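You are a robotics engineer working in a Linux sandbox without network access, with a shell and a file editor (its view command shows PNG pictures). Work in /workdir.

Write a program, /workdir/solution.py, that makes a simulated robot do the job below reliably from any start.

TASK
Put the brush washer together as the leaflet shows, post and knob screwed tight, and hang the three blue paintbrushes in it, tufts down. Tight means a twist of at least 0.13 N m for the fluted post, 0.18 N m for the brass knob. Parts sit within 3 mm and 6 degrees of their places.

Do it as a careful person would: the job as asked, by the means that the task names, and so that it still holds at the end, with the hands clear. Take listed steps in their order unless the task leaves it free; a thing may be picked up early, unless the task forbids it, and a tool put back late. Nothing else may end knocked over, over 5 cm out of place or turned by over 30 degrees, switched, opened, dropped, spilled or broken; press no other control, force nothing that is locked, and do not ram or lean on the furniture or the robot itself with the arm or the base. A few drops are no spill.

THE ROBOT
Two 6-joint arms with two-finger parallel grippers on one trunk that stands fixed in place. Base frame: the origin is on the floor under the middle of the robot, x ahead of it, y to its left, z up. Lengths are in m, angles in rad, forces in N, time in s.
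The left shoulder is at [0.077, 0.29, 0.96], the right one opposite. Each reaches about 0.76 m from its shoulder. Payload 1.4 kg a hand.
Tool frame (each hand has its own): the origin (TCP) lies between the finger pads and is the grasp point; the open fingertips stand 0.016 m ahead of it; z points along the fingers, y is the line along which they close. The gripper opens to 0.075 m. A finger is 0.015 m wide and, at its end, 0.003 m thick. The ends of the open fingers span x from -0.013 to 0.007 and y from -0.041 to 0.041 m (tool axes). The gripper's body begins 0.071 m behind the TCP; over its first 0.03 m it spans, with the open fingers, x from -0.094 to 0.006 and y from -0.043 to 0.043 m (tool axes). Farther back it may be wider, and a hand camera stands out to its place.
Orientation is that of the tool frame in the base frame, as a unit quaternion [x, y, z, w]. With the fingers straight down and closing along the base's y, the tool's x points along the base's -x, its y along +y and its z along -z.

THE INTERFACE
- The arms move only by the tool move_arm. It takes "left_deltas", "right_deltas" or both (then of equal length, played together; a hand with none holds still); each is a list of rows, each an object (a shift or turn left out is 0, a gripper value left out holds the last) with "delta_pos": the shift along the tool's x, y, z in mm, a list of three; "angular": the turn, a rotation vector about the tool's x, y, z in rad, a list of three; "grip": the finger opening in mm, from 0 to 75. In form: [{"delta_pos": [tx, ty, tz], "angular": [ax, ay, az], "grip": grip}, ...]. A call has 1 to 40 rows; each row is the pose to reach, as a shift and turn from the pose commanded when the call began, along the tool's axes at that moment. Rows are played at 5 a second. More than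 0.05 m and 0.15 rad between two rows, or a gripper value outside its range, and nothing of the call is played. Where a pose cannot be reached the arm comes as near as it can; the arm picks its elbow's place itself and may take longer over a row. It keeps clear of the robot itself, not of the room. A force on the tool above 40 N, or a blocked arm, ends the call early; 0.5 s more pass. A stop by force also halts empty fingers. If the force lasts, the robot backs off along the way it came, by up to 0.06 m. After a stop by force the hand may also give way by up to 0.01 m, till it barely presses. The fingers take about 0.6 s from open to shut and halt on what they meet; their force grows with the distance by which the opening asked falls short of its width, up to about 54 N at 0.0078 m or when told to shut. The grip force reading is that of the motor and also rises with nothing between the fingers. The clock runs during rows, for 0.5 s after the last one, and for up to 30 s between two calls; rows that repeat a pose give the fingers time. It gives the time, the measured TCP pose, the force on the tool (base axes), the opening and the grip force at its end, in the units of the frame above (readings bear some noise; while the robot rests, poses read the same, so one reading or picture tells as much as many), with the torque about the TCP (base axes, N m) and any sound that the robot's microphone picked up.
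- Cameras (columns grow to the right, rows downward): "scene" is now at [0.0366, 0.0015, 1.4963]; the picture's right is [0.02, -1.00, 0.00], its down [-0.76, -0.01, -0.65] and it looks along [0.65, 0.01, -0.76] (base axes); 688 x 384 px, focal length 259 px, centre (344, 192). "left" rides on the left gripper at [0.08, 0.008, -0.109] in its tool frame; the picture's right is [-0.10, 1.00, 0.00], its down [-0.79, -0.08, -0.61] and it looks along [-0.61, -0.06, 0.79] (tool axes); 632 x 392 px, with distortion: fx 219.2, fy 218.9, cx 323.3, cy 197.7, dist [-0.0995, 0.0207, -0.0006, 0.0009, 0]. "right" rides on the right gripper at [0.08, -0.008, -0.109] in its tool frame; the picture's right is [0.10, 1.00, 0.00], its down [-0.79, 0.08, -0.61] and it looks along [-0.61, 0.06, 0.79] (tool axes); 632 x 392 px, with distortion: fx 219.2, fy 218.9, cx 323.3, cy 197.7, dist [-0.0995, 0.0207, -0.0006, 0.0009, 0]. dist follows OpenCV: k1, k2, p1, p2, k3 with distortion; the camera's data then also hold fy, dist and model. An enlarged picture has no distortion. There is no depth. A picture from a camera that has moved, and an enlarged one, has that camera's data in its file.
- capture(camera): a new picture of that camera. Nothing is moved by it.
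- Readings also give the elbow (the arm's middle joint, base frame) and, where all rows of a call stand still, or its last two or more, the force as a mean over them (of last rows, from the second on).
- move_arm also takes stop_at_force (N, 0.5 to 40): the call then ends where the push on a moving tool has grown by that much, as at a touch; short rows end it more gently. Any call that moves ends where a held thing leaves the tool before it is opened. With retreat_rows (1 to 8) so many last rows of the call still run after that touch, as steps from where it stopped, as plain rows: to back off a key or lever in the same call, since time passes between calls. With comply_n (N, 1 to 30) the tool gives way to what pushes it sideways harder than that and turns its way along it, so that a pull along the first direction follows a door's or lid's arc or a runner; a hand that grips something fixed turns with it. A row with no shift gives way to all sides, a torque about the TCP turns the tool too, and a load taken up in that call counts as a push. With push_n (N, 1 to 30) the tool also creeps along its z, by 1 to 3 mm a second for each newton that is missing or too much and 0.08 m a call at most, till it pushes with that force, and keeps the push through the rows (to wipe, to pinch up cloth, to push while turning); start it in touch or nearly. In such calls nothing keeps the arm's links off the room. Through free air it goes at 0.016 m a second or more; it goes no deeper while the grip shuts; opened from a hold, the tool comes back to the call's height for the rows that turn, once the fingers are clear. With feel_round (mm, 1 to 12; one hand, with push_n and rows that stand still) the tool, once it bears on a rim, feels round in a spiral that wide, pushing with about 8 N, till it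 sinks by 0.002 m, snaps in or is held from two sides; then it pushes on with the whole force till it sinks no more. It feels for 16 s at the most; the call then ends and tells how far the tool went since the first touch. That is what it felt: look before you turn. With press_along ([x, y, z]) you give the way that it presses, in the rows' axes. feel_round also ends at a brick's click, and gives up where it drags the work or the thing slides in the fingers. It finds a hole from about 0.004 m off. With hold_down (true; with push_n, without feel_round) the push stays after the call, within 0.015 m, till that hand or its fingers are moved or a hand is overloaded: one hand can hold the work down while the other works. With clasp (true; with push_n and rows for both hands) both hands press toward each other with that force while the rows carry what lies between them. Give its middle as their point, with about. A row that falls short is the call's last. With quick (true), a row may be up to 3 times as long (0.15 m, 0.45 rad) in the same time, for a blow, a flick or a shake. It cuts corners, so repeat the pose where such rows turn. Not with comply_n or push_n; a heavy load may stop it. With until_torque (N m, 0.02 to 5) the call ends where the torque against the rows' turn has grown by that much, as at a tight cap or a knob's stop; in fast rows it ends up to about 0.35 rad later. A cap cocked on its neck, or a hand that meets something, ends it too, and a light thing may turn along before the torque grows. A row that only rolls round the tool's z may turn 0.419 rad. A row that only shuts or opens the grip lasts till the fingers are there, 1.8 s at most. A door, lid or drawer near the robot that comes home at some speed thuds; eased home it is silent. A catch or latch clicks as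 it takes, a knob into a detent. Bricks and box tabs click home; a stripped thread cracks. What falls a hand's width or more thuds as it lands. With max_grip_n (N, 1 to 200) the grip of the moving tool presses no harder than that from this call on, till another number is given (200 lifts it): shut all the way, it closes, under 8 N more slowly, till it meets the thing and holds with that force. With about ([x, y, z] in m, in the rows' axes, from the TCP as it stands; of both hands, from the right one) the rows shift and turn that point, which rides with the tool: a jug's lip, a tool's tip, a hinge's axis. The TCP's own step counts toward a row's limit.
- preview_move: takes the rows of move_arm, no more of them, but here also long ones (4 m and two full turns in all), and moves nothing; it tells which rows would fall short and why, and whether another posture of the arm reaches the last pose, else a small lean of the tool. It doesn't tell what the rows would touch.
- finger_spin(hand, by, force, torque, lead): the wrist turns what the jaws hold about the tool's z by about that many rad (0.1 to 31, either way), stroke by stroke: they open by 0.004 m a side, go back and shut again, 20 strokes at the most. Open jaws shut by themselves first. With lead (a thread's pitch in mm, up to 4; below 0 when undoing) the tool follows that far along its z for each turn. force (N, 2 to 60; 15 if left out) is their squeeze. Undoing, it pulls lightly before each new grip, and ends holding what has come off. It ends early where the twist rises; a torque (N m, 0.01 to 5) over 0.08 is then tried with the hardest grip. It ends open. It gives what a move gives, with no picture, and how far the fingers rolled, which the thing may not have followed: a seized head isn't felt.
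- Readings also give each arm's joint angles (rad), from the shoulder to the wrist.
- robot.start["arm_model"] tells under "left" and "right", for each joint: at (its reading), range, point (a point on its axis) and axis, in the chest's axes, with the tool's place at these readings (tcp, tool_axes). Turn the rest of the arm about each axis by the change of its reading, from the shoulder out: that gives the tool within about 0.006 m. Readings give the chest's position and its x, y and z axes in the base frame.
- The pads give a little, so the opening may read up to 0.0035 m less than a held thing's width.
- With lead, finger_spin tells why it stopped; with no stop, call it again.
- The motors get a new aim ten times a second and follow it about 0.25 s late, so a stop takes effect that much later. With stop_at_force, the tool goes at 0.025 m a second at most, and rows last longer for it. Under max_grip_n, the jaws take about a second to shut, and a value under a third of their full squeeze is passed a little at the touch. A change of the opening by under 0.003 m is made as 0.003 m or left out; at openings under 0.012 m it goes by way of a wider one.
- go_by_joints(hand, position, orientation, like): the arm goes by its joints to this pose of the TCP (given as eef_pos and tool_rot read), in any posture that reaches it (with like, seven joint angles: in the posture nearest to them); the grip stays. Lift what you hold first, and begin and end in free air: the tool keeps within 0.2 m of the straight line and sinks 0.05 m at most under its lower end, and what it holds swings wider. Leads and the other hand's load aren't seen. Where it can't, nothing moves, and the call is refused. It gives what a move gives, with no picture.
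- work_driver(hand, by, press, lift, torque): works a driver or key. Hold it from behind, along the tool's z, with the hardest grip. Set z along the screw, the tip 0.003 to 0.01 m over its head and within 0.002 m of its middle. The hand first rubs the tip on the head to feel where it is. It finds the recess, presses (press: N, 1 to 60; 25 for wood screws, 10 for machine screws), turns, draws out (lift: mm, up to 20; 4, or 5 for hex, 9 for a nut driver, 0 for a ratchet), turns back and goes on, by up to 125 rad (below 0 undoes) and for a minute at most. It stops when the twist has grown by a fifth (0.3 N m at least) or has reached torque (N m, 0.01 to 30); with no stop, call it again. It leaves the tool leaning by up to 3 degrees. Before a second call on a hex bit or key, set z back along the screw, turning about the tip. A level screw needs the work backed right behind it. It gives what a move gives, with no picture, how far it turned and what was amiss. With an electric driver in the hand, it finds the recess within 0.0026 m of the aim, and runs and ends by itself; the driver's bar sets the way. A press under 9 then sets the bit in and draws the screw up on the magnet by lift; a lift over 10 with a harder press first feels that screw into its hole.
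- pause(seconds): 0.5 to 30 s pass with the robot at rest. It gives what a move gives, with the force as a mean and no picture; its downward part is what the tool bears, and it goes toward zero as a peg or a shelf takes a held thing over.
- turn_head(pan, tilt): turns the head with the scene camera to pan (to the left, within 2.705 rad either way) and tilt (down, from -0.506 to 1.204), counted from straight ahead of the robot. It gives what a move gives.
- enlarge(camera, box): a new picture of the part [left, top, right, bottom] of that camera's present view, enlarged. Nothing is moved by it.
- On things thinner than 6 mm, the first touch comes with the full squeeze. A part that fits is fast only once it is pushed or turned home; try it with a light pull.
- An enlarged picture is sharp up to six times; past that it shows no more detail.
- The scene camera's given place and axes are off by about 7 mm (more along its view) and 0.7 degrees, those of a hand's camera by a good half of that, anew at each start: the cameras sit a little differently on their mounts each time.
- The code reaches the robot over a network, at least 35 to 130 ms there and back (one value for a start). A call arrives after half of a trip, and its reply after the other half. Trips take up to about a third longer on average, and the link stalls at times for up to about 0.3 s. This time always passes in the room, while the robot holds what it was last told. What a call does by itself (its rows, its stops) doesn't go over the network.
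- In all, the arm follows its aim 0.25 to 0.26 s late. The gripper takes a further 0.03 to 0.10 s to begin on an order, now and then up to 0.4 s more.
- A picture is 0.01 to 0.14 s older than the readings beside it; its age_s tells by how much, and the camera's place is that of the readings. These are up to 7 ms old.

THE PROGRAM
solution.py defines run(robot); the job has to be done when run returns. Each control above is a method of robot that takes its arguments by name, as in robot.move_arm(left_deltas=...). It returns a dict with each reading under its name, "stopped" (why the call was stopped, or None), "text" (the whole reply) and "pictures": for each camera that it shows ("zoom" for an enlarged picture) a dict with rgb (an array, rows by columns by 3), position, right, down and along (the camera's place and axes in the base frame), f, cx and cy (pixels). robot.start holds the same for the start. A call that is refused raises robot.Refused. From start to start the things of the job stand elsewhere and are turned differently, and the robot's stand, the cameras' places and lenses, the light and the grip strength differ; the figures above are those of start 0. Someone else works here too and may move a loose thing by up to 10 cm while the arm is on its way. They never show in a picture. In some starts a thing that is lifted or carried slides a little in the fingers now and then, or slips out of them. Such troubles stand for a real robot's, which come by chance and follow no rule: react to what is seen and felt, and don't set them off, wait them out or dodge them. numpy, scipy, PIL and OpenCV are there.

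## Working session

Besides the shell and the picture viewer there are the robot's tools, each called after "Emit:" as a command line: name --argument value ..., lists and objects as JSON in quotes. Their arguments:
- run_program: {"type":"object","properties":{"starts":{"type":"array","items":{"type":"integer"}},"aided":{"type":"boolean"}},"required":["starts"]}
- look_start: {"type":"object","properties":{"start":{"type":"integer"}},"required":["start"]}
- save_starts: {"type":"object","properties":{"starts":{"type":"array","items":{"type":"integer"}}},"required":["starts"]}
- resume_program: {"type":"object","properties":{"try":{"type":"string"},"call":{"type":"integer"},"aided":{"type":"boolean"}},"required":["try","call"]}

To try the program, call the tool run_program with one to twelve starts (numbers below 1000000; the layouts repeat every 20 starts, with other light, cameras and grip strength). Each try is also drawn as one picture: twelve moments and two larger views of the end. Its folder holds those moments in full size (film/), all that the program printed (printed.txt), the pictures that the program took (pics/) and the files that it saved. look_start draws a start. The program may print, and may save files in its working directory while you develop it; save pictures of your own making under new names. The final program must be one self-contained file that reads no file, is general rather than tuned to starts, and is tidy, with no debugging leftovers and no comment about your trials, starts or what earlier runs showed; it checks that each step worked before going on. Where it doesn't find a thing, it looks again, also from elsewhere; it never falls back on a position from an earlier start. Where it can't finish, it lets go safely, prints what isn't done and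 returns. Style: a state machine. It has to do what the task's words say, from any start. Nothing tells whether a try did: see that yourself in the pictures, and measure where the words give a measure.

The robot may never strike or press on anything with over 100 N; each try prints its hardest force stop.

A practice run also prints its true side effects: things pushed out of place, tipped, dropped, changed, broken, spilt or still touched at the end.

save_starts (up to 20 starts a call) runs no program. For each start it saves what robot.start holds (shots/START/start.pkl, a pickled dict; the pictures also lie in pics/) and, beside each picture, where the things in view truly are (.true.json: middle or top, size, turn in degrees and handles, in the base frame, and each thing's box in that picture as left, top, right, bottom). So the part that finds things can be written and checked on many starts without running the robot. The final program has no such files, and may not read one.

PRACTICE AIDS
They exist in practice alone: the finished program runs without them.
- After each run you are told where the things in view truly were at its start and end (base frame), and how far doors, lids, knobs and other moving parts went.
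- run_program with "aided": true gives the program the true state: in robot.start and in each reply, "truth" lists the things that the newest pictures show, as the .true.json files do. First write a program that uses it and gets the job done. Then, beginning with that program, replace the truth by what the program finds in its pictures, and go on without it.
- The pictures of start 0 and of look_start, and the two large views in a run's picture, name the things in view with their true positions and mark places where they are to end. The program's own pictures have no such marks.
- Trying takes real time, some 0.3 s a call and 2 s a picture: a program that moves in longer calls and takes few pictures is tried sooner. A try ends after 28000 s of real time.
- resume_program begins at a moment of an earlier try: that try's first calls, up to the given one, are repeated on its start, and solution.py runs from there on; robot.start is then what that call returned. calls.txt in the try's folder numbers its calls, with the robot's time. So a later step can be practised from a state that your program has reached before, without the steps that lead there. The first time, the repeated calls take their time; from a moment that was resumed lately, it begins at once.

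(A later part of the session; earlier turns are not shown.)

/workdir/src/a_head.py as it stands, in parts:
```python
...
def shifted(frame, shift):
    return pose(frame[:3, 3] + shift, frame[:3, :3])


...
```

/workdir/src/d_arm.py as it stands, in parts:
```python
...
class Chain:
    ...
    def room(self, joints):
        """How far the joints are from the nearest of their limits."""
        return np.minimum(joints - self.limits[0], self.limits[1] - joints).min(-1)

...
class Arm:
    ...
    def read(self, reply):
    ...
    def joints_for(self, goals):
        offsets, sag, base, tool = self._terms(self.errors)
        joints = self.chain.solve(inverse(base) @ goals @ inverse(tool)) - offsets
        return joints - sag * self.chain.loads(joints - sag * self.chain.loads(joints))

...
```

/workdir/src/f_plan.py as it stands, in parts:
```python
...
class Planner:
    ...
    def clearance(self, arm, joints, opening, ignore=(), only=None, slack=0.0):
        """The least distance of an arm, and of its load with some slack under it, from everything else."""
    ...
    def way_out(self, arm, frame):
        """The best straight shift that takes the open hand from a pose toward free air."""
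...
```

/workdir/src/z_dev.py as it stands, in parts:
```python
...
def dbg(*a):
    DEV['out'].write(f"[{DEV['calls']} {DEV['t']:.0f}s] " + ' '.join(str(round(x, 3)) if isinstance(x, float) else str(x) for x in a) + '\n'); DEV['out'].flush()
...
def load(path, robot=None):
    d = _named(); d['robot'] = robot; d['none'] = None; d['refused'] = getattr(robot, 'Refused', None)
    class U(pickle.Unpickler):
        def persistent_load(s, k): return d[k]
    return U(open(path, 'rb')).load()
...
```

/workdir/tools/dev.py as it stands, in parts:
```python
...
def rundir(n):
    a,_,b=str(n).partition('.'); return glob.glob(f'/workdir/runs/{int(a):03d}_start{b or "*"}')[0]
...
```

Emit:
run_program --starts '[0,3,4,12]' --aided true

```text
start 0: the program ran to its end; ended at 1748 s after 1071 calls; force stops 0; side effects: washer brush1 is still touched; picture: runs/017_start0/film.png
truly, at the start (base frame, m): washer sieve middle [0.397, 0.174, 0.753], turned -80.0 degrees; brush holder disc middle [0.542, 0.194, 0.752], turned -6.0 degrees; blue paintbrush middle [0.509, -0.215, 0.758], turned -90.0 degrees; blue paintbrush middle [0.509, -0.29, 0.758], turned -90.0 degrees; blue paintbrush middle [0.509, -0.365, 0.758], turned -90.0 degrees; fluted post middle [0.44, 0.265, 0.787], turned -90.0 degrees; brass knob middle [0.489, 0.34, 0.75], turned 50.0 degrees; brush washer board middle [0.49, -0.045, 0.744], turned -90.0 degrees; washer pot middle [0.52, -0.045, 0.767], turned -90.0 degrees
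truly, at the end (base frame, m): washer sieve middle [0.522, -0.048, 0.771], turned -157.0 degrees; brush holder disc middle [0.522, -0.047, 0.853], turned -83.0 degrees; blue paintbrush middle [0.488, -0.051, 0.868], turned -114.0 degrees; blue paintbrush middle [0.541, -0.073, 0.869], turned -56.0 degrees; blue paintbrush middle [0.534, -0.015, 0.868], turned 161.0 degrees; fluted post middle [0.522, -0.047, 0.828], turned -116.0 degrees; brass knob middle [0.522, -0.047, 0.872], turned 104.0 degrees; washer pot middle [0.522, -0.047, 0.767], turned -93.0 degrees; brush washer board middle [0.49, -0.045, 0.744], turned -90.0 degrees; brush washer leaflet middle [0.788, -0.107, 0.863], turned -93.0 degrees
Setback: the knob is not where it was
Setback: the knob does not go in
Setback: the brush does not sit right
Setback: the right arm cannot reach
Setback: the right arm cannot reach
Not done: brush

start 3: the program ran to its end; ended at 1306 s after 704 calls; force stops 0; side effects: none; picture: runs/017_start3/film.png
truly, at the start (base frame, m): washer sieve middle [0.336, 0.276, 0.753], turned 75.0 degrees; brush holder disc middle [0.539, 0.225, 0.752], turned 60.0 degrees; blue paintbrush middle [0.46, -0.115, 0.758], turned -90.0 degrees; blue paintbrush middle [0.46, -0.19, 0.758], turned -90.0 degrees; blue paintbrush middle [0.46, -0.265, 0.758], turned -90.0 degrees; fluted post middle [0.39, 0.365, 0.787], turned -90.0 degrees; brass knob middle [0.435, 0.31, 0.75], turned 125.0 degrees; washer pot middle [0.47, 0.055, 0.767], turned -90.0 degrees; brush washer board middle [0.44, 0.055, 0.744], turned -90.0 degrees
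truly, at the end (base frame, m): washer sieve middle [0.477, 0.057, 0.771], turned 39.0 degrees; brush holder disc middle [0.477, 0.057, 0.853], turned 52.0 degrees; blue paintbrush middle [0.446, 0.045, 0.868], turned -9.0 degrees; blue paintbrush middle [0.482, 0.092, 0.868], turned -160.0 degrees; blue paintbrush middle [0.503, 0.036, 0.868], turned -56.0 degrees; fluted post middle [0.476, 0.058, 0.828], turned -110.0 degrees; brass knob middle [0.476, 0.058, 0.872], turned 104.0 degrees
The brush washer is put together and the brushes hang in it.

start 4: the program ran to its end; ended at 1435 s after 818 calls; force stops 0; side effects: none; picture: runs/017_start4/film.png
truly, at the start (base frame, m): washer sieve middle [0.31, 0.147, 0.753], turned -144.0 degrees; brush holder disc middle [0.445, 0.205, 0.752], turned 168.0 degrees; blue paintbrush middle [0.359, -0.165, 0.758], turned -90.0 degrees; blue paintbrush middle [0.359, -0.24, 0.758], turned -90.0 degrees; blue paintbrush middle [0.359, -0.315, 0.758], turned -90.0 degrees; fluted post middle [0.29, 0.315, 0.787], turned -90.0 degrees; brass knob middle [0.215, 0.343, 0.75], turned 67.0 degrees; washer pot middle [0.37, 0.005, 0.767], turned -90.0 degrees; brush washer board middle [0.34, 0.005, 0.744], turned -90.0 degrees; brush washer leaflet middle [0.656, 0.077, 0.863], turned -88.0 degrees
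truly, at the end (base frame, m): washer sieve middle [0.372, 0.009, 0.771], turned -167.0 degrees; brush holder disc middle [0.371, 0.008, 0.853], turned 54.0 degrees; blue paintbrush middle [0.376, 0.041, 0.868], turned -77.0 degrees; blue paintbrush middle [0.401, -0.01, 0.868], turned -30.0 degrees; blue paintbrush middle [0.341, -0.005, 0.868], turned -60.0 degrees; fluted post middle [0.372, 0.009, 0.828], turned -179.0 degrees; brass knob middle [0.372, 0.009, 0.872], turned 12.0 degrees
Setback: the brush does not sit right
The brush washer is put together and the brushes hang in it.

start 12: the program ran to its end; ended at 1584 s after 933 calls; force stops 0; side effects: none; picture: runs/017_start12/film.png
truly, at the start (base frame, m): washer sieve middle [0.321, 0.191, 0.753], turned 157.0 degrees; brush holder disc middle [0.512, 0.262, 0.752], turned -63.0 degrees; blue paintbrush middle [0.409, -0.115, 0.758], turned -90.0 degrees; blue paintbrush middle [0.409, -0.19, 0.758], turned -90.0 degrees; blue paintbrush middle [0.409, -0.265, 0.758], turned -90.0 degrees; fluted post middle [0.34, 0.365, 0.787], turned -90.0 degrees; brass knob middle [0.407, 0.374, 0.75], turned -66.0 degrees; washer pot middle [0.42, 0.055, 0.767], turned -90.0 degrees; brush washer board middle [0.39, 0.055, 0.744], turned -90.0 degrees
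truly, at the end (base frame, m): washer sieve middle [0.411, 0.047, 0.771], turned 132.0 degrees; brush holder disc middle [0.411, 0.048, 0.853], turned -81.0 degrees; blue paintbrush middle [0.434, 0.022, 0.868], turned -121.0 degrees; blue paintbrush middle [0.379, 0.044, 0.868], turned -75.0 degrees; blue paintbrush middle [0.425, 0.08, 0.868], turned -107.0 degrees; fluted post middle [0.411, 0.048, 0.828], turned -133.0 degrees; brass knob middle [0.411, 0.048, 0.872], turned -116.0 degrees
Setback: the sieve is not where it was
Setback: the left arm has no clear way
Setback: the left arm has no clear way
Setback: the brush does not sit right
Setback: the pot is not where it was
Setback: the brush is not where it was
Not done: brush
```

```bash
cd /workdir; cat > tools/brief.sh <<'E'
#!/bin/bash
for d in /workdir/runs/$1*; do echo $d; grep -v '   fit' $d/dbg.txt | grep -v 'STATE\|choose\| down\| held \| goal\|gripped\|stroke .* True' | sed 's/\[([^]]*)\]//g; s/  */ /g; s/ \[\]//g' | cut -c1-${3:-170} | head -${2:-70}; done
E
tools/brief.sh 017_start0; tools/brief.sh 017_start12
```

```text
/workdir/runs/017_start0
[29 64s] plan sieve right 0.971 lean 25.0
[80 130s] lowered [ 0.2 -0.8 0.09] 0.269
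[87 137s] seated sieve [ 0.36 -0.73 0.1 ] 0.104 
[89 150s] plan post left 0.909 lean 35.0
[135 214s] lowered [0.24 0.17 5.27] 0.463
[142 240s] sweep right 15 20.0
[234 478s] STOP stopped in row 22 (right hand): the torque grew by the amount asked; the commanded pose is now the measured one
[234 478s] EXTRA move_arm {'stopped in row 22 (right hand)': 'the torque grew by the amount asked; the commanded pose is now the measured one'}
[234 478s] stroke 10 15 43.084 False [-0.09 0.15 -0.03] [2. 1.7 3. ] 
[248 504s] tighten 42.63 [ 0. -0.01 0.13 0.1 0.15 0.21 0.23 0.21 0.35] [-0.1 1.3 19.9] 
[254 517s] seated post [ 0.33 -1.11 0.87] 0.752 
[255 524s] plan disc left 0.91 lean 35.0
[297 577s] lowered [ 0.82 -0.8 -0.07] 0.81
[304 584s] seated disc [ 0.27 -0.65 -0.25] 0.051 
[306 596s] plan knob left 0.883 lean 40.0
[310 602s] TROUBLE approach the knob is not where it was
[322 612s] FOUND knob [552.94 342.15 742.37] [0. 0. 1.] 
[325 619s] PINNED [552.87 342.1 750.55] [-0.01 0.01 1. ] 
[326 624s] plan knob left 0.88 lean 40.0
[366 679s] lowered [ 0.01 -0.68 22.87] 0.554
[379 689s] lowered [-1.08 -1.51 19.82] 0.042
[391 698s] lowered [ 0.33 -1.48 20.02] 0.396
[410 715s] lowered [ 1.29 0.9 17.65] 0.502
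[431 733s] lowered [-1.3 -0.75 13.66] 0.281
[444 744s] lowered [-0.91 -0.18 21.64] 0.375
[457 754s] lowered [-0.64 -0.79 20.98] 0.331
[469 762s] lowered [ 1.06 -1.42 22.44] 0.26
[485 776s] lowered [ 1.45 0.33 17.63] 0.56
[500 788s] lowered [-1.95 0.69 21.03] 0.229
[521 806s] lowered [-1.08 -1.23 9.6 ] 1.651
[533 816s] lowered [-2.14 -1.78 22.09] 0.285
[545 825s] lowered [-1. -2.44 21.08] 0.094
[557 834s] lowered [ 0.41 -2.11 20.77] 0.285
[557 834s] TROUBLE lower the knob does not go in
[585 876s] plan knob right 0.914 lean 30.0
[633 937s] lowered [ 0.43 -0.06 7.02] 0.248
[640 962s] sweep right 13 30.0
[808 1361s] STOP stopped in row 6 (right hand): the torque grew by the amount asked; the commanded pose is now the measured one
[808 1361s] EXTRA move_arm {'stopped in row 6 (right hand)': 'the torque grew by the amount asked; the commanded pose is now the measured one'}
[808 1361s] stroke 18 13 122.0 False [0.02 0.09 0. ] [-0.6 -0.7 -0.3] 
[839 1404s] tighten 122.0 [0. 0. 0.03 0.07 0.09 0.05 0.1 0.13 0.09 0.13 0.15 0.16 0.1 0.21 0.17 0.22 0.23 0.21 0.26 0.25 0.3 0.31 0.31 0.31 0.34] [ 1.3 0.2 21.1] 
[846 1420s] seated knob [ 0.41 -0.33 -0.36] 0.546 
[847 1426s] plan brush right 0.649 lean 85.0
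[903 1499s] lowered [ 2. -0.59 0.45] 1.226
[910 1507s] seated brush [0.39 0.29 0.31] 0.174 
[912 1521s] plan brush right 0.49 lean 85.0
[967 1593s] lowered [-0.56 1.37 0.48] 1.539
[974 1601s] seated brush [-0.1 1.25 0.4 ] 0.135 
[976 1615s] plan brush right 0.646 lean 85.0
[1033 1690s] lowered [ 0.7 -1.22 0.41] 1.314
[1040 1698s] seated brush [ 0.14 -0.98 0.41] 0.07 
[1046 1712s] seated brush [-2.53 1.22 0.06] 0.054 
[1046 1712s] seated brush [1.78 2.92 0.18] 0.086 
[1046 1712s] TROUBLE inspect the brush does not sit right
[1058 1724s] plan brush right 0.255 lean 70.0
[1069 1746s] TROUBLE lift the right arm cannot reach
[1070 1747s] TROUBLE recover the right arm cannot reach
[1071 1748s] TROUBLE recover the right arm cannot reach
[1071 1748s] TROUBLE put_down the right arm has no clear way
/workdir/runs/017_start12
[29 65s] plan sieve right 0.997 lean 20.0
[33 74s] TROUBLE approach the sieve is not where it was
[45 88s] FOUND sieve [404.8 174.76 741.71] [-0. -0. 1.] 
[48 94s] PINNED [405.04 174.9 752.98] [-0. 0. 1.] 
[49 100s] plan sieve left 0.993 lean 20.0
[102 161s] lowered [ 0.07 -0.48 0.14] 0.256
[109 168s] seated sieve [ 0.09 -0.55 0.14] 0.114 
[111 180s] plan post left 0.988 lean 20.0
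[163 246s] lowered [-0.16 0.03 5.1 ] 0.199
[171 275s] sweep left 22 0.0
[172 276s] TROUBLE take_over the left arm has no clear way
[184 287s] sweep left 22 0.0
[185 289s] TROUBLE take_over the left arm has no clear way
[197 300s] sweep left 22 0.0
[273 516s] STOP stopped in row 13 (left hand): the torque grew by the amount asked; the commanded pose is now the measured one
[273 516s] EXTRA move_arm {'stopped in row 13 (left hand)': 'the torque grew by the amount asked; the commanded pose is now the measured one'}
[273 516s] stroke 7 22 41.672 False [ 0.02 -0.02 -0.03] [ 1.4 -0.9 1.1] 
[285 538s] tighten 41.303 [0. 0.04 0.17 0.19 0.25 0.24] [ 1.1 -2.1 20.7] 
[291 549s] seated post [-0.34 -0.82 1.97] 0.381 
[292 554s] plan disc left 0.99 lean 20.0
[340 613s] lowered [ 0.65 0.24 -0. ] 0.469
[347 620s] seated disc [ 0.66 0.05 -0.1 ] 0.157 
[349 631s] plan knob left 0.988 lean 20.0
[387 676s] lowered [ 0.05 -0.12 7. ] 0.23
[394 704s] sweep left 22 0.0
[504 998s] STOP stopped in row 26 (left hand): the torque grew by the amount asked; the commanded pose is now the measured one
[504 998s] EXTRA move_arm {'stopped in row 26 (left hand)': 'the torque grew by the amount asked; the commanded pose is now the measured one'}
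[504 998s] stroke 10 22 122.911 False [ 0.04 -0.06 0.03] [-0.5 0.5 0.2] 
[533 1038s] tighten 122.537 [0. 0.01 0.03 0.1 0.08 0.11 0.08 0.13 0.11 0.16 0.22 0.32 0.2 0.23 0.18 0.19 0.21 0.22 0.22 0.25 0.26 0.32 0.34] [-0.5 -1. 20.8] 
[539 1049s] seated knob [-0.21 0.32 0.29] 0.154 
[540 1054s] plan brush right 0.729 lean 70.0
[598 1128s] lowered [ 1.53 -0.04 0.45] 0.595
[605 1136s] seated brush [ 1.63 -0.29 0.42] 0.028 
[607 1149s] plan brush right 0.706 lean 75.0
[663 1220s] lowered [-0.13 1.94 0.59] 0.473
[670 1227s] seated brush [0.13 1.77 0.56] 0.441 
[672 1240s] plan brush right 0.708 lean 75.0
[727 1312s] lowered [-3.15 7.11 0.51] 0.955
[740 1325s] lowered [ 3.17 -5.29 0.46] 0.93
[754 1340s] lowered [ 1.71 -0.84 0.38] 0.386
[761 1348s] seated brush [ 1.1 -0.45 0.47] 0.328 
[767 1358s] seated brush [-0.85 0.52 0.63] 0.228 
[767 1358s] seated brush [1.23 3.82 0.4 ] 0.137 
[767 1358s] TROUBLE inspect the brush does not sit right
[780 1371s] plan brush right 0.341 lean 65.0
[843 1458s] lowered [ -3.6 -31.23 0.4 ] 0.289
[849 1466s] TROUBLE align the pot is not where it was
[860 1484s] FOUND pot [410.66 47.76 741.75] [-0. -0. 1.]
[914 1553s] lowered [2.04 1.38 0.33] 0.102
[921 1561s] seated brush [1.86 1.26 0.31] 0.249 
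[927 1571s] TROUBLE inspect the brush is not where it was
```

```bash
cd /workdir && awk -F'[][ ]' '$2>=345 && $2<=380' runs/017_start0/dbg.txt | cut -c1-210 | sed 's/  */ /g'; echo; awk -F'[][ ]' '$2>=630 && $2<=670' runs/017_start12/dbg.txt | grep -v '   fit.* brush\[[^]]*\] bru:[0-9./]* [0-9.]*s\|fit.* disc\[' | cut -c1-210 | sed 's/  */ /g'
```

```text
[345 654s] fit [342, 343, 344, 345] knob[-1.3 -0.5 3.5 -0.1 3. 0.1] kno:0.87/135 0.0s
[345 654s] fit [342, 343, 344, 345] knob[-0.5 1.2 -0.6 0.9 -0.5 -0.2] kno:0.55/31 0.0s
[345 654s] fit [342, 343, 344, 345] knob[ 0.3 1.4 0.8 0.2 1.6 -0.1] kno:0.48/29 0.0s
[345 654s] fit [342, 343, 344, 345] knob[-0.8 2.4 -0.7 -0.2 -2.5 0.1] kno:0.62/24 0.0s
[345 654s] fit [342, 343, 344, 345] knob[-0.7 0.9 1. 0.4 1.9 -0. ] kno:0.47/30 0.0s
[345 654s] fit [342, 343, 344, 345] knob[ 3.4 -0.2 3. 0. -3.1 0. ] kno:0.29/68 0.0s
[345 654s] choose knob 64/0.87 4/0.55 4/0.48 5/0.62 2/0.47 2/0.29
[345 654s] fit [342, 343, 344, 345] tool[ 0.2 -0.8 -0.5 0. -0.1 -0. ] tool[ 0.3 -0.3 -0.4 0. 0.1 -0.1] knob[ 0. 0. 0. -0.2 0.2 0.2] pot[ 0.1 -0.8 0. -0.1 -0. -0. ] boa:1.00/181 pot:0.64/121 si
[345 654s] held 0.0267 [-0.7 -0. -1.6 -0.4 1.4 0.3] 0.909
[346 657s] STATE bring knob
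[347 662s] goal 0.986
[350 669s] fit [350] tool[ 0.7 0.5 -0.1 0.1 0.1 0.1] boa:1.00/72 pot:0.68/59 sie:0.87/30 dis:0.85/108 bru:0.88/33 bru:0.89/56 bru:0.86/59 pos:0.55/22 0.1s
[351 669s] fit [351] tool[-0.2 -0.5 0.4 0.1 -0.1 0. ] boa:0.98/47 pot:0.68/71 sie:0.96/26 dis:0.91/78 pos:0.67/33 0.1s
[353 669s] fit [350, 351, 352, 353] knob[-0.1 -0.1 -0.3 0.4 -0.8 -0.3] kno:0.92/132 0.0s
[353 669s] fit [350, 351, 352, 353] knob[ 0.7 0.3 -0.4 1. 0.5 -0.2] kno:0.47/32 0.0s
[353 669s] fit [350, 351, 352, 353] knob[ 0. 0. 0. 0.2 1.6 -0. ] kno:0.39/31 0.0s
[353 669s] fit [350, 351, 352, 353] knob[ 0.8 0.2 0.2 0.1 -2.3 -0. ] kno:0.34/29 0.0s
[353 669s] fit [350, 351, 352, 353] knob[ 0.9 1.6 -0.2 0.9 0.2 -0.2] kno:0.68/28 0.0s
[353 669s] fit [350, 351, 352, 353] knob[-1.3 -0.6 -1.2 -0.1 -0.4 -0. ] kno:0.32/19 0.0s
[353 669s] choose knob 67/0.92 3/0.47 2/0.39 1/0.34 6/0.68 1/0.29
[353 669s] fit [350, 351, 352, 353] tool[-0.1 -0.2 -0.1 0. -0.1 0. ] tool[ 0.2 0.2 -0.2 0. 0. 0. ] knob[-0.2 -0.1 0.1 -0. -0.2 0. ] pot[ 0.1 -0.1 0. 0. -0. -0. ] boa:0.99/159 pot:0.67/130 si
[353 669s] held 0.0267 [-1. -0.2 -1.8 -0. 0.5 0. ] 0.917
[353 669s] STATE align knob
[356 674s] fit [356] tool[ 0.3 -0. 0.6 -0.1 0. -0.1] boa:0.99/71 pot:0.75/57 sie:0.90/31 dis:0.87/108 bru:0.94/32 bru:0.93/56 bru:0.89/56 pos:0.57/21 0.1s
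[357 674s] fit [357] tool[-0.2 -0.1 0.1 -0. 0. 0. ] boa:0.98/47 pot:0.62/71 sie:1.00/25 dis:0.90/78 pos:0.67/33 0.1s
[359 674s] fit [356, 357, 358, 359] knob[ 0.1 0. -0.1 -0. 0.3 0. ] kno:0.92/134 0.0s
[359 674s] fit [356, 357, 358, 359] knob[ 0.8 1.4 0.3 1.6 0.8 -0.3] kno:0.51/47 0.0s
[359 674s] fit [356, 357, 358, 359] knob[ 1.4 0.1 -0.4 2.4 6.1 -0.2] kno:0.35/186 0.1s
[359 674s] fit [356, 357, 358, 359] knob[ 1.7 1.3 -0. 0.4 -0.9 0.1] kno:0.30/77 0.0s
[359 674s] fit [356, 357, 358, 359] knob[ 0.3 0.3 -2.2 1.7 0.6 0. ] kno:0.19/218 0.1s
[359 674s] fit [356, 357, 358, 359] knob[ 1.5 -1.8 1.8 -0.3 7.5 0.3] kno:0.48/180 0.1s
[359 674s] choose knob 70/0.92 6/0.51 8/0.35 1/0.30 -9/0.19 29/0.48
[359 674s] fit [356, 357, 358, 359] tool[-0.1 -0.3 -0.2 0. -0.1 0. ] tool[ 0.2 0.3 -0.3 0. 0. 0. ] knob[-0.1 -0. 0.1 0.1 -0. -0.1] pot[ 0.1 -0.1 0. -0. -0. -0. ] boa:0.98/157 pot:0.66/128 si
[359 674s] held 0.0267 [-0.9 -0.2 -1.8 0.1 0.7 -0.1] 0.916
[359 674s] STATE lower knob
[360 677s] down [ 0.59 -1.29 23.21] 0.474 [ 0.6 -0.7 -0.3] [-0.8 1.8 -7.9 0.5 0.6 0.1]
[361 678s] down [-0.53 -0.42 22.63] 0.128 [-0.3 0.8 -1. ] [-0.1 1.9 -7.7 0.2 0.6 -0. ]
[362 679s] down [ 0.29 -0.63 22.72] 0.169 [ 0.3 -0.1 0.1] [-0.5 2.4 -9.2 0.4 0.7 -0. ]
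[363 679s] fit [363] tool[-0. 0. 0.2 -0. 0.1 -0. ] boa:1.00/72 pot:0.77/60 sie:1.00/32 dis:0.88/108 bru:0.88/32 bru:0.91/53 bru:0.90/58 pos:0.43/23 0.1s
[364 679s] fit [364] tool[-0.2 -0.1 0.1 -0. 0. 0. ] boa:0.96/47 pot:0.63/71 sie:1.00/25 dis:0.92/78 pos:0.67/33 0.1s
[366 679s] fit [363, 364, 365, 366] knob[ 0.1 0.1 -0.2 -0.3 -0.4 0.2] kno:0.93/133 0.0s
[366 679s] fit [363, 364, 365, 366] knob[ 0.5 0.9 0.6 0.7 0.7 -0.1] kno:0.51/39 0.0s
[366 679s] fit [363, 364, 365, 366] knob[ 0.2 0.8 1.3 1.2 2.8 -0.1] kno:0.50/46 0.0s
[366 679s] fit [363, 364, 365, 366] knob[ 0.1 -0.7 -0.2 0.1 0.7 -0. ] kno:0.40/20 0.0s
[366 679s] fit [363, 364, 365, 366] knob[3.1 0.7 1.6 0.7 1.8 0.2] kno:0.30/76 0.0s
[366 679s] fit [363, 364, 365, 366] knob[-0.3 -0.8 -0.1 -0.1 0.1 -0. ] kno:0.35/23 0.0s
[366 679s] choose knob 69/0.93 6/0.51 5/0.50 1/0.39 4/0.30 0/0.35
[366 679s] fit [363, 364, 365, 366] tool[-0.2 -0.1 -0.1 0. -0.1 0. ] tool[ 0.1 0.2 -0.2 0. 0. 0. ] knob[-0.1 -0. 0.2 0. -0. -0. ] pot[ 0. 0. 0. 0. 0. -0.] boa:0.99/158 pot:0.66/128 sie:0.98
[366 679s] held 0.0267 [-1. -0.1 -1.8 -0.1 0.4 0.1] 0.918
[366 679s] lowered [ 0.01 -0.68 22.87] 0.554
[366 679s] STATE align knob
[369 684s] fit [369] tool[-0.2 -0.4 0.2 -0. 0.1 -0.1] boa:1.00/71 pot:0.76/63 sie:0.87/31 dis:0.91/108 bru:0.91/33 bru:0.93/57 bru:0.87/61 pos:0.50/26 0.1s
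[370 684s] fit [370] tool[-0.2 -0.1 0.1 -0. -0. 0. ] boa:0.94/48 pot:0.61/70 sie:0.96/25 dis:0.92/78 pos:0.70/33 0.1s
[372 684s] fit [369, 370, 371, 372] knob[ 0. -0. -0.1 0. 0.1 -0. ] kno:0.90/134 0.1s
[372 684s] fit [369, 370, 371, 372] knob[2.3 1.1 1.3 0.6 2.1 0.2] kno:0.27/70 0.0s
[372 684s] fit [369, 370, 371, 372] knob[ 0.3 1.4 -0.9 0. -2.7 -0. ] kno:0.52/33 0.0s
[372 684s] fit [369, 370, 371, 372] knob[ 0.1 0.2 0.4 1.3 2.2 -0.1] kno:0.34/183 0.1s
[372 684s] fit [369, 370, 371, 372] knob[-2.5 -1.9 -2.2 0.5 0. -0.3] kno:0.45/184 0.1s
[372 684s] fit [369, 370, 371, 372] knob[ 0.5 0.1 -0.9 0.7 0.8 0.1] kno:0.24/215 0.1s
[372 684s] choose knob 69/0.90 1/0.27 3/0.52 6/0.34 23/0.45 -5/0.24
[372 684s] fit [369, 370, 371, 372] tool[-0.1 -0.1 -0.1 0. -0.1 -0. ] tool[ 0. 0.5 -0.2 -0. 0. -0. ] knob[-0.1 -0. 0.1 0.1 0. -0. ] pot[-0.1 0.1 0. -0. 0. -0. ] boa:0.99/161 pot:0.68/134 si
[372 684s] held 0.0267 [-1. -0.2 -1.8 -0.1 0.4 0.1] 0.904
[372 684s] STATE lower knob
[373 687s] down [-0.22 -1.94 20.09] 0.418 [ 0.3 0.2 -0.6] [ 0.3 2.4 -5.3 -0.1 0.7 0. ]
[374 688s] down [-0.04 -0.33 20.25] 0.1 [ 1.4 -2.5 -1.2] [ 0.2 2.1 -5.7 -0.1 0.7 0.1]
[375 689s] down [-0.14 -0.73 19.84] 0.098 [-0.1 -0.8 0.1] [ 0.3 2.7 -6.8 -0.1 0.7 0.2]
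[376 689s] fit [376] tool[-0.7 -0.7 0.1 -0.1 0. -0.1] boa:1.00/71 pot:0.74/65 sie:0.88/32 dis:0.89/106 bru:0.94/33 bru:0.89/56 bru:0.90/60 pos:0.58/26 0.1s
[377 689s] fit [377] tool[-0.2 -0.1 0.1 0. -0. 0. ] boa:0.98/47 pot:0.65/71 sie:0.96/25 dis:0.88/78 pos:0.61/33 0.1s
[379 689s] fit [376, 377, 378, 379] knob[ 0.2 0.1 -0.2 -0.1 0.1 0.1] kno:0.89/133 0.1s
[379 689s] fit [376, 377, 378, 379] knob[ 2.1 0.9 -0.9 1.3 5.4 -0.1] kno:0.35/193 0.1s
[379 689s] fit [376, 377, 378, 379] knob[ 2.6 -1.7 -3.6 -0.3 2.3 0.3] kno:0.44/183 0.1s
[379 689s] fit [376, 377, 378, 379] knob[ 0.3 2. 0.6 1.2 -0.9 -0.3] kno:0.42/31 0.0s
[379 689s] fit [376, 377, 378, 379] knob[ 0.5 2.3 1. 1. -2.1 -0.3] kno:0.41/32 0.0s
[379 689s] fit [376, 377, 378, 379] knob[1.1 1.2 1.1 0.3 1.4 0.1] kno:0.28/67 0.0s
[379 689s] choose knob 67/0.89 7/0.35 24/0.44 3/0.42 3/0.41 1/0.28
[379 689s] fit [376, 377, 378, 379] tool[-0.1 -0.2 -0.1 0. -0.1 0. ] tool[ 0.2 0.3 -0.2 -0. 0. 0. ] knob[-0.1 -0.1 0.2 0.1 0.1 -0.1] pot[ 0. -0.1 0. -0. -0. -0. ] boa:0.99/160 pot:0.67/135 si
[379 689s] held 0.0265 [-0.9 -0.2 -1.8 -0.1 0.6 0.1] 0.91
[379 689s] lowered [-1.08 -1.51 19.82] 0.042
[379 689s] STATE align knob

[630 1186s] fit [630] tool[-0.2 -0.1 0. -0. -0. -0. ] boa:0.99/76 pot:0.79/73 dis:0.93/58 kno:0.75/16 bru:0.94/64 bru:0.74/46 pos:0.59/22 sie:0.93/27 0.1s
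[631 1186s] fit [631] tool[ 0.6 0.1 0.1 -0.1 0.1 -0.1] boa:1.00/20 dis:0.98/91 kno:0.84/25 bru:0.97/33 0.1s
[633 1186s] choose brush 92/0.82 91/0.83 91/0.83 91/0.83 67/0.69 91/0.83
[633 1186s] fit [630, 631, 632, 633] tool[ 0.4 -0. -0.2 -0. 0. -0.1] tool[-0.2 -0.2 0.1 -0. -0. -0. ] brush[-0.1 0. 0.3 -0. -0.1 0. ] pot[-0. -0.1 0. -0. -0. 0. ] boa:1.00/152 pot:0.77/73 d
[633 1186s] held 0.0146 [-1.5 0.5 -1. -0.1 -0.5 0.2] 0.836
[633 1186s] choose disc 196/0.96 193/0.96 158/0.79 159/0.79 150/0.73 149/0.74 150/0.74 154/0.76 154/0.76 162/0.83 160/0.83 195/0.96
[633 1186s] STATE lower brush
[634 1190s] down [ 0.89 0.68 73.03] 0.042 [0.2 0. 0.4] [-0.5 -1.6 -2.3 -0.2 0.2 -0.2]
[635 1191s] down [ 0.2 0.67 72.52] 0.045 [-0.4 0.3 0.2] [-0.4 -2.1 -2.1 -0.2 0.3 -0.3]
[636 1192s] down [-0.57 -0.16 71.44] 0.142 [ 0.4 -0.3 0.2] [ 0.2 -1.7 -1.3 -0.3 0.4 -0.2]
[637 1193s] down [-0.07 -0.05 70.53] 0.06 [ 0.2 -0.4 -0.4] [ 0.1 -1.7 -1.9 -0.3 0.3 -0.2]
[638 1194s] down [ 0.03 -0.57 69.53] 0.045 [ 0.4 -0.7 0.3] [ 0.1 -1.2 -2.4 -0.2 0.3 -0.1]
[639 1195s] down [ 0.05 0.22 67.92] 0.048 [-0.3 -1.1 -0.2] [ 0. -1.6 -2.3 -0.2 0.3 -0.1]
[640 1196s] down [-0.63 0.31 66.12] 0.05 [-0.3 -0.8 0.4] [ 0.7 -1.8 -2. -0.2 0.3 -0. ]
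[641 1197s] down [ 0.18 0.11 64.62] 0.047 [-0.1 0.1 -0.4] [ 0.3 -1.9 -2. -0.1 0.3 0. ]
[642 1198s] down [-0.51 -0.08 63.63] 0.032 [ 0. 0.1 -0.2] [ 0.9 -1.8 -2.5 -0.1 0.3 -0.1]
[643 1200s] down [-0.04 -0.28 59.05] 0.148 [-1.2 -1. 1.5] [ 0.4 -1.5 -1.9 -0.3 0.4 -0. ]
[644 1201s] down [ 0.19 -0.53 55.43] 0.038 [-0.2 -0.2 0.2] [ 0.2 -1.3 -2.3 -0.2 0.3 0.1]
[645 1202s] down [ 0.33 -0.21 51.74] 0.075 [0.7 0. 0. ] [ 0. -1.6 -2.6 -0.2 0.3 -0. ]
[646 1203s] down [ 0.56 -0.34 47.63] 0.044 [-1.4 0.2 -0.3] [-0.2 -1.5 -2.5 -0.1 0.3 0.1]
[647 1204s] down [ 0.41 -0.06 43.12] 0.046 [ 0.2 -1. 1. ] [-0.1 -1.8 -2. -0.1 0.3 0.1]
[648 1206s] down [ 0.16 0.22 38.72] 0.047 [-0.2 0.3 0.3] [ 0.2 -2.1 -1.6 -0.1 0.3 0.1]
[649 1207s] down [ 0.69 0.31 35.62] 0.046 [ 0. -0.7 0.4] [-0.3 -2.2 -2.5 -0.1 0.3 0.1]
[650 1208s] down [ 0.24 -0.01 31.42] 0.046 [-0.4 0.2 0.2] [-0.2 -2. -2.3 -0.1 0.3 0.1]
[651 1209s] down [ 0.28 -0.12 27.02] 0.045 [-0.6 0.1 0.3] [-0.2 -1.8 -1.9 -0.1 0.3 0.1]
[652 1211s] down [ 0.54 -0.12 23.23] 0.146 [0.9 0.6 1. ] [-0.4 -1.8 -2.1 -0.2 0.4 0.1]
[653 1212s] down [ 0.28 0.16 19.52] 0.148 [-0.9 -0.1 0.2] [-0.4 -2.1 -2.4 -0.2 0.5 0.1]
[654 1213s] down [ 0.72 0.15 15.82] 0.147 [-0.5 -0.5 -0.2] [-0.8 -2.1 -2.7 -0.2 0.5 0.1]
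[655 1215s] down [-0.04 0.23 12.42] 0.15 [-0.3 -0.1 -0.9] [-0.4 -2.2 -3.3 -0.2 0.5 0.1]
[656 1216s] down [0.5 0.12 7.92] 0.149 [-0.1 0.7 0.8] [-0.9 -2.1 -2.8 -0.2 0.5 0.1]
[657 1217s] down [ 0.26 -0.3 4.53] 0.239 [-0.3 0. -0.7] [-0.9 -1.7 -3.4 -0.3 0.7 0.3]
[658 1218s] down [-0.13 0.03 0.81] 0.094 [ 0.2 0.9 -0.3] [-0.5 -2. -3.7 -0.3 0.5 -0.1]
[659 1220s] down [1.02 0.49 0.27] 0.715 [-1. -1.4 2.7] [-1.6 -2.4 -7.1 -0.7 1. -0.2]
[660 1220s] fit [660] tool[-0.7 0. -0.2 0. 0. -0. ] boa:0.96/76 pot:0.78/77 dis:0.97/58 kno:0.69/16 bru:0.83/64 bru:0.54/46 pos:0.68/22 sie:0.83/29 0.1s
[661 1220s] fit [661] tool[-1.8 0.7 0.6 0. -0. 0.1] boa:0.97/39 pot:0.86/132 dis:0.75/57 kno:0.93/14 pos:0.61/44 sie:0.92/12 0.1s
[663 1220s] choose brush 84/0.88 28/0.48 39/0.52 38/0.55 45/0.54 36/0.57
[663 1220s] fit [660, 661, 662, 663] tool[ 0.1 0.1 0.1 -0. 0. -0. ] tool[ 0.3 -0.2 0. -0. 0. 0.1] brush[-0. 0. 0. -0. 0. 0.] pot[ 0.4 -0.2 -0. -0.1 -0.1 -0. ] boa:0.96/226 pot:0.86/460 dis:0.
[663 1220s] held 0.0146 [-1.5 0.4 -1.2 -0.1 -0.1 0.2] 0.877
[663 1220s] choose disc 128/0.89 128/0.90 118/0.81 118/0.81 118/0.79 112/0.76 113/0.79 118/0.79 118/0.80 119/0.80 122/0.84 129/0.88
[663 1220s] lowered [-0.13 1.94 0.59] 0.473
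[663 1220s] STATE release brush
[666 1227s] STATE verify brush
[667 1227s] fit [667] tool[-0.1 -0. -0.1 -0. -0. 0. ] boa:0.92/76 pot:0.72/74 dis:0.95/55 kno:0.69/16 bru:0.88/65 bru:0.00/20 bru:0.67/46 pos:0.64/22 sie:0.83/29 0.1s
[668 1227s] fit [668] tool[-1. -0.8 0. -0. 0.2 -0.1] boa:0.98/48 pot:0.87/101 dis:0.88/41 kno:0.85/13 bru:0.80/10 bru:0.92/62 pos:0.65/34 sie:0.62/8 0.1s
[670 1227s] fit [667, 668, 669, 670] tool[ 0.2 -0.2 0.1 0. 0. -0. ] tool[ 0.2 0.5 -0.1 0. -0. 0.1] brush[-0.2 1.2 -0. -0.4 0.2 0. ] pot[ 0.4 -0.3 -0. 0. -0. 0. ] boa:0.95/207 pot:0.85/392 
[670 1227s] seated brush [0.13 1.77 0.56] 0.441 [(0.419, 0.055, 0.767, -91.0, 0)] [(0.448, 0.038, 0.868, -49.0, 0), (0.409, -0.189, 0.758, -90.0, 90), (0.424, 0.089, 0.868, -90.0, 0)]
[670 1227s] STATE choose brush
[670 1227s] STATE plan brush
```

```bash
cd /workdir && cat > /tmp/d.py <<'E'
exec(open('/workdir/tools/dev.py').read())
job=load(sorted(glob.glob(rundir('17.12')+'/st/0172_rec*'))[0]); arm=job.arm; p=job.planner; part=job.part
middle=job.sweep[len(job.sweep)//2]; way=p.way_out(arm,shifted(middle,part.position)); print(way,arm.opening)
goal=arm.joints_for(shifted(middle,part.position+way)); print(goal,arm.joints,arm.chain.limits)
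print(p.clearance(arm,np.array([arm.joints,goal]),arm.opening))
for r in (0,.02,.04,.06,.1,.15): j=arm.joints_for(shifted(middle,part.position+way+r*Z)); print(r,j,arm.chain.room(j),p.clearance(arm,j[None],arm.opening)*1000)
E
python3 /tmp/d.py; tools/brief.sh 017_start3 | grep -v 'STOP\|EXTRA'; tools/brief.sh 017_start4 | grep -v 'STOP\|EXTRA'
```

```text
[-0.    0.    0.04] 0.0321
[ 0.61  0.86  1.    1.26  1.55 -0.1 ] [-0.68 -0.04  1.79  1.4   1.57  0.02] [[-2.58 -1.54  0.44 -1.54  0.03 -2.06]
 [ 3.02  2.06  3.05  1.54  3.11  2.06]]
[0.11 0.01]
0 [ 0.61  0.86  1.    1.26  1.55 -0.1 ] 0.27888770369337856 [11.3]
0.02 [ 0.61  0.86  0.92  1.34  1.55 -0.1 ] 0.20003462527202753 [13.06]
0.04 [ 0.61  0.87  0.82  1.42  1.55 -0.1 ] 0.11248965577076686 [28.]
0.06 [ 0.61  0.9   0.69  1.53  1.55 -0.1 ] 0.01040831335609127 [46.67]
0.1 [ 0.61  1.05  0.24  1.83  1.55 -0.1 ] -0.2907800310588218 [74.97]
0.15 [ 0.61  0.97  0.24  1.91  1.55 -0.11] -0.36972599428674435 [79.36]
/workdir/runs/017_start3
[29 61s] plan sieve left 0.999 lean 20.0
[77 115s] lowered [ 0.38 -0.73 0.14] 0.277
[84 122s] seated sieve [ 0.43 -0.62 0.15] 0.127 
[86 134s] plan post left 0.988 lean 20.0
[128 191s] lowered [0.94 0.01 5.01] 1.602
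[135 218s] sweep left 21 10.0
[209 436s] stroke 7 21 43.387 False [ 0.03 0.02 -0.01] [-0.7 -0.8 -0.2] 
[223 460s] tighten 43.1 [0. 0.05 0.08 0.18 0.15 0.19 0.22 0.27] [-0.7 0. 21.8] 
[229 470s] seated post [-1.19 -1.35 1.75] 0.997 
[230 478s] plan disc left 0.993 lean 20.0
[274 529s] lowered [ 0.44 -0.31 -0.06] 0.13
[281 536s] seated disc [ 0.36 -0.37 -0.05] 0.172 
[283 548s] plan knob left 0.988 lean 20.0
[319 589s] lowered [-0.08 -0.41 7.08] 0.423
[326 615s] sweep left 16 10.0
[460 962s] stroke 14 16 122.511 False [ 0.03 -0.08 0. ] [ 1.6 -0.8 -0.2] 
[486 998s] tighten 122.123 [0. 0.06 0.05 0.11 0.12 0.1 0.17 0.15 0.15 0.17 0.18 0.19 0.2 0.19 0.23 0.27 0.24 0.19 0.34 0.3 ] [-0.9 -0.1 20.9] 
[492 1010s] seated knob [-0.22 0.25 0.1 ] 0.668 
[493 1015s] plan brush right 0.649 lean 85.0
[554 1091s] lowered [ 2.4 -0.19 0.53] 1.06
[561 1099s] seated brush [2.19 0.48 0.41] 0.161 
[563 1113s] plan brush right 0.685 lean 80.0
[619 1183s] lowered [-0.2 1.03 0.8 ] 1.428
[626 1190s] seated brush [0.41 1.08 0.61] 0.097 
[628 1203s] plan brush right 0.649 lean 85.0
[690 1282s] lowered [1.02 0.69 0.49] 1.043
[697 1290s] seated brush [0.79 0.15 0.35] 0.091 
[703 1300s] seated brush [0.46 1.51 0.47] 0.214 
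[703 1300s] seated brush [-0.74 1. 0.45] 0.084 
[703 1300s] seated brush [0.76 0.27 0.58] 0.0 
/workdir/runs/017_start4
[29 64s] plan sieve right 0.998 lean 20.0
[76 126s] lowered [ 0.91 -0.1 0.03] 0.16
[83 133s] seated sieve [ 0.73 -0.23 0.04] 0.13 
[85 145s] plan post left 0.979 lean 20.0
[123 190s] lowered [-0.11 0.03 5.08] 0.248
[131 220s] sweep left 21 0.0
[207 419s] stroke 7 21 42.0 False [ 0.01 0. -0.04] [ 0. -0.4 -0.7] 
[233 456s] tighten 41.733 [ 0. -0.02 0.06 0.11 0.16 0.08 0.22 0.09 0.07 0.01 0.01 0.05 0.15 0.14 0.15 0.2 0.19 0.24 0.28] [ 0.3 -1.4 19.5] 
[239 466s] seated post [-0.6 -0.35 1.46] 0.375 
[241 477s] plan disc left 0.987 lean 20.0
[284 534s] lowered [ 0.22 -0.97 -0.13] 0.176
[291 541s] seated disc [ 0.29 -0.94 -0.22] 0.06 
[293 552s] plan knob left 0.415 lean -5.0
[335 606s] lowered [0.49 0.06 7.54] 0.444
[343 631s] sweep left 21 0.0
[454 934s] stroke 11 21 122.91 False [ 0.03 0.02 -0.06] [ 0.4 -0.5 -0.1] 
[485 976s] tighten 122.532 [0. 0. 0.05 0.12 0.07 0.08 0.1 0.1 0.16 0.17 0.12 0.16 0.21 0.17 0.17 0.23 0.34 0.24 0.28 0.29 0.28 0.29 0.33 0.37] [ 1.1 -1.7 20.1] 
[491 986s] seated knob [ 0.33 -0.01 0.11] 0.284 
[492 992s] plan brush right 0.752 lean 65.0
[550 1069s] lowered [0.82 1.15 0.46] 0.838
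[557 1077s] seated brush [0.94 0.88 0.34] 0.373 
[559 1091s] plan brush right 0.718 lean 70.0
[622 1172s] lowered [1.6 1.3 0.48] 0.839
[629 1180s] seated brush [1.57 0.66 0.39] 0.133 
[631 1193s] plan brush right 0.763 lean 65.0
[694 1272s] lowered [-5.28 10.12 0.51] 0.825
[708 1288s] lowered [-0.72 4.74 0.46] 0.274
[721 1301s] lowered [0.42 1.34 0.59] 1.148
[728 1309s] seated brush [-0.18 1.69 0.44] 0.1 
[734 1318s] seated brush [ 0.79 -0.57 0.28] 0.11 
[734 1318s] seated brush [3.16 0.26 0.27] 0.033 
[734 1318s] TROUBLE inspect the brush does not sit right
[747 1332s] plan brush left 0.606 lean 45.0
[804 1410s] lowered [ 0. -0.96 0.4 ] 1.125
[811 1418s] seated brush [ 0.24 -1.04 0.28] 0.076 
[817 1428s] seated brush [2.05 1.5 0.32] 0.079 
[817 1428s] seated brush [ 0.24 -1.16 0.29] 0.046 
[817 1428s] seated brush [ 1.02 -0.36 0.42] 0.037 
```

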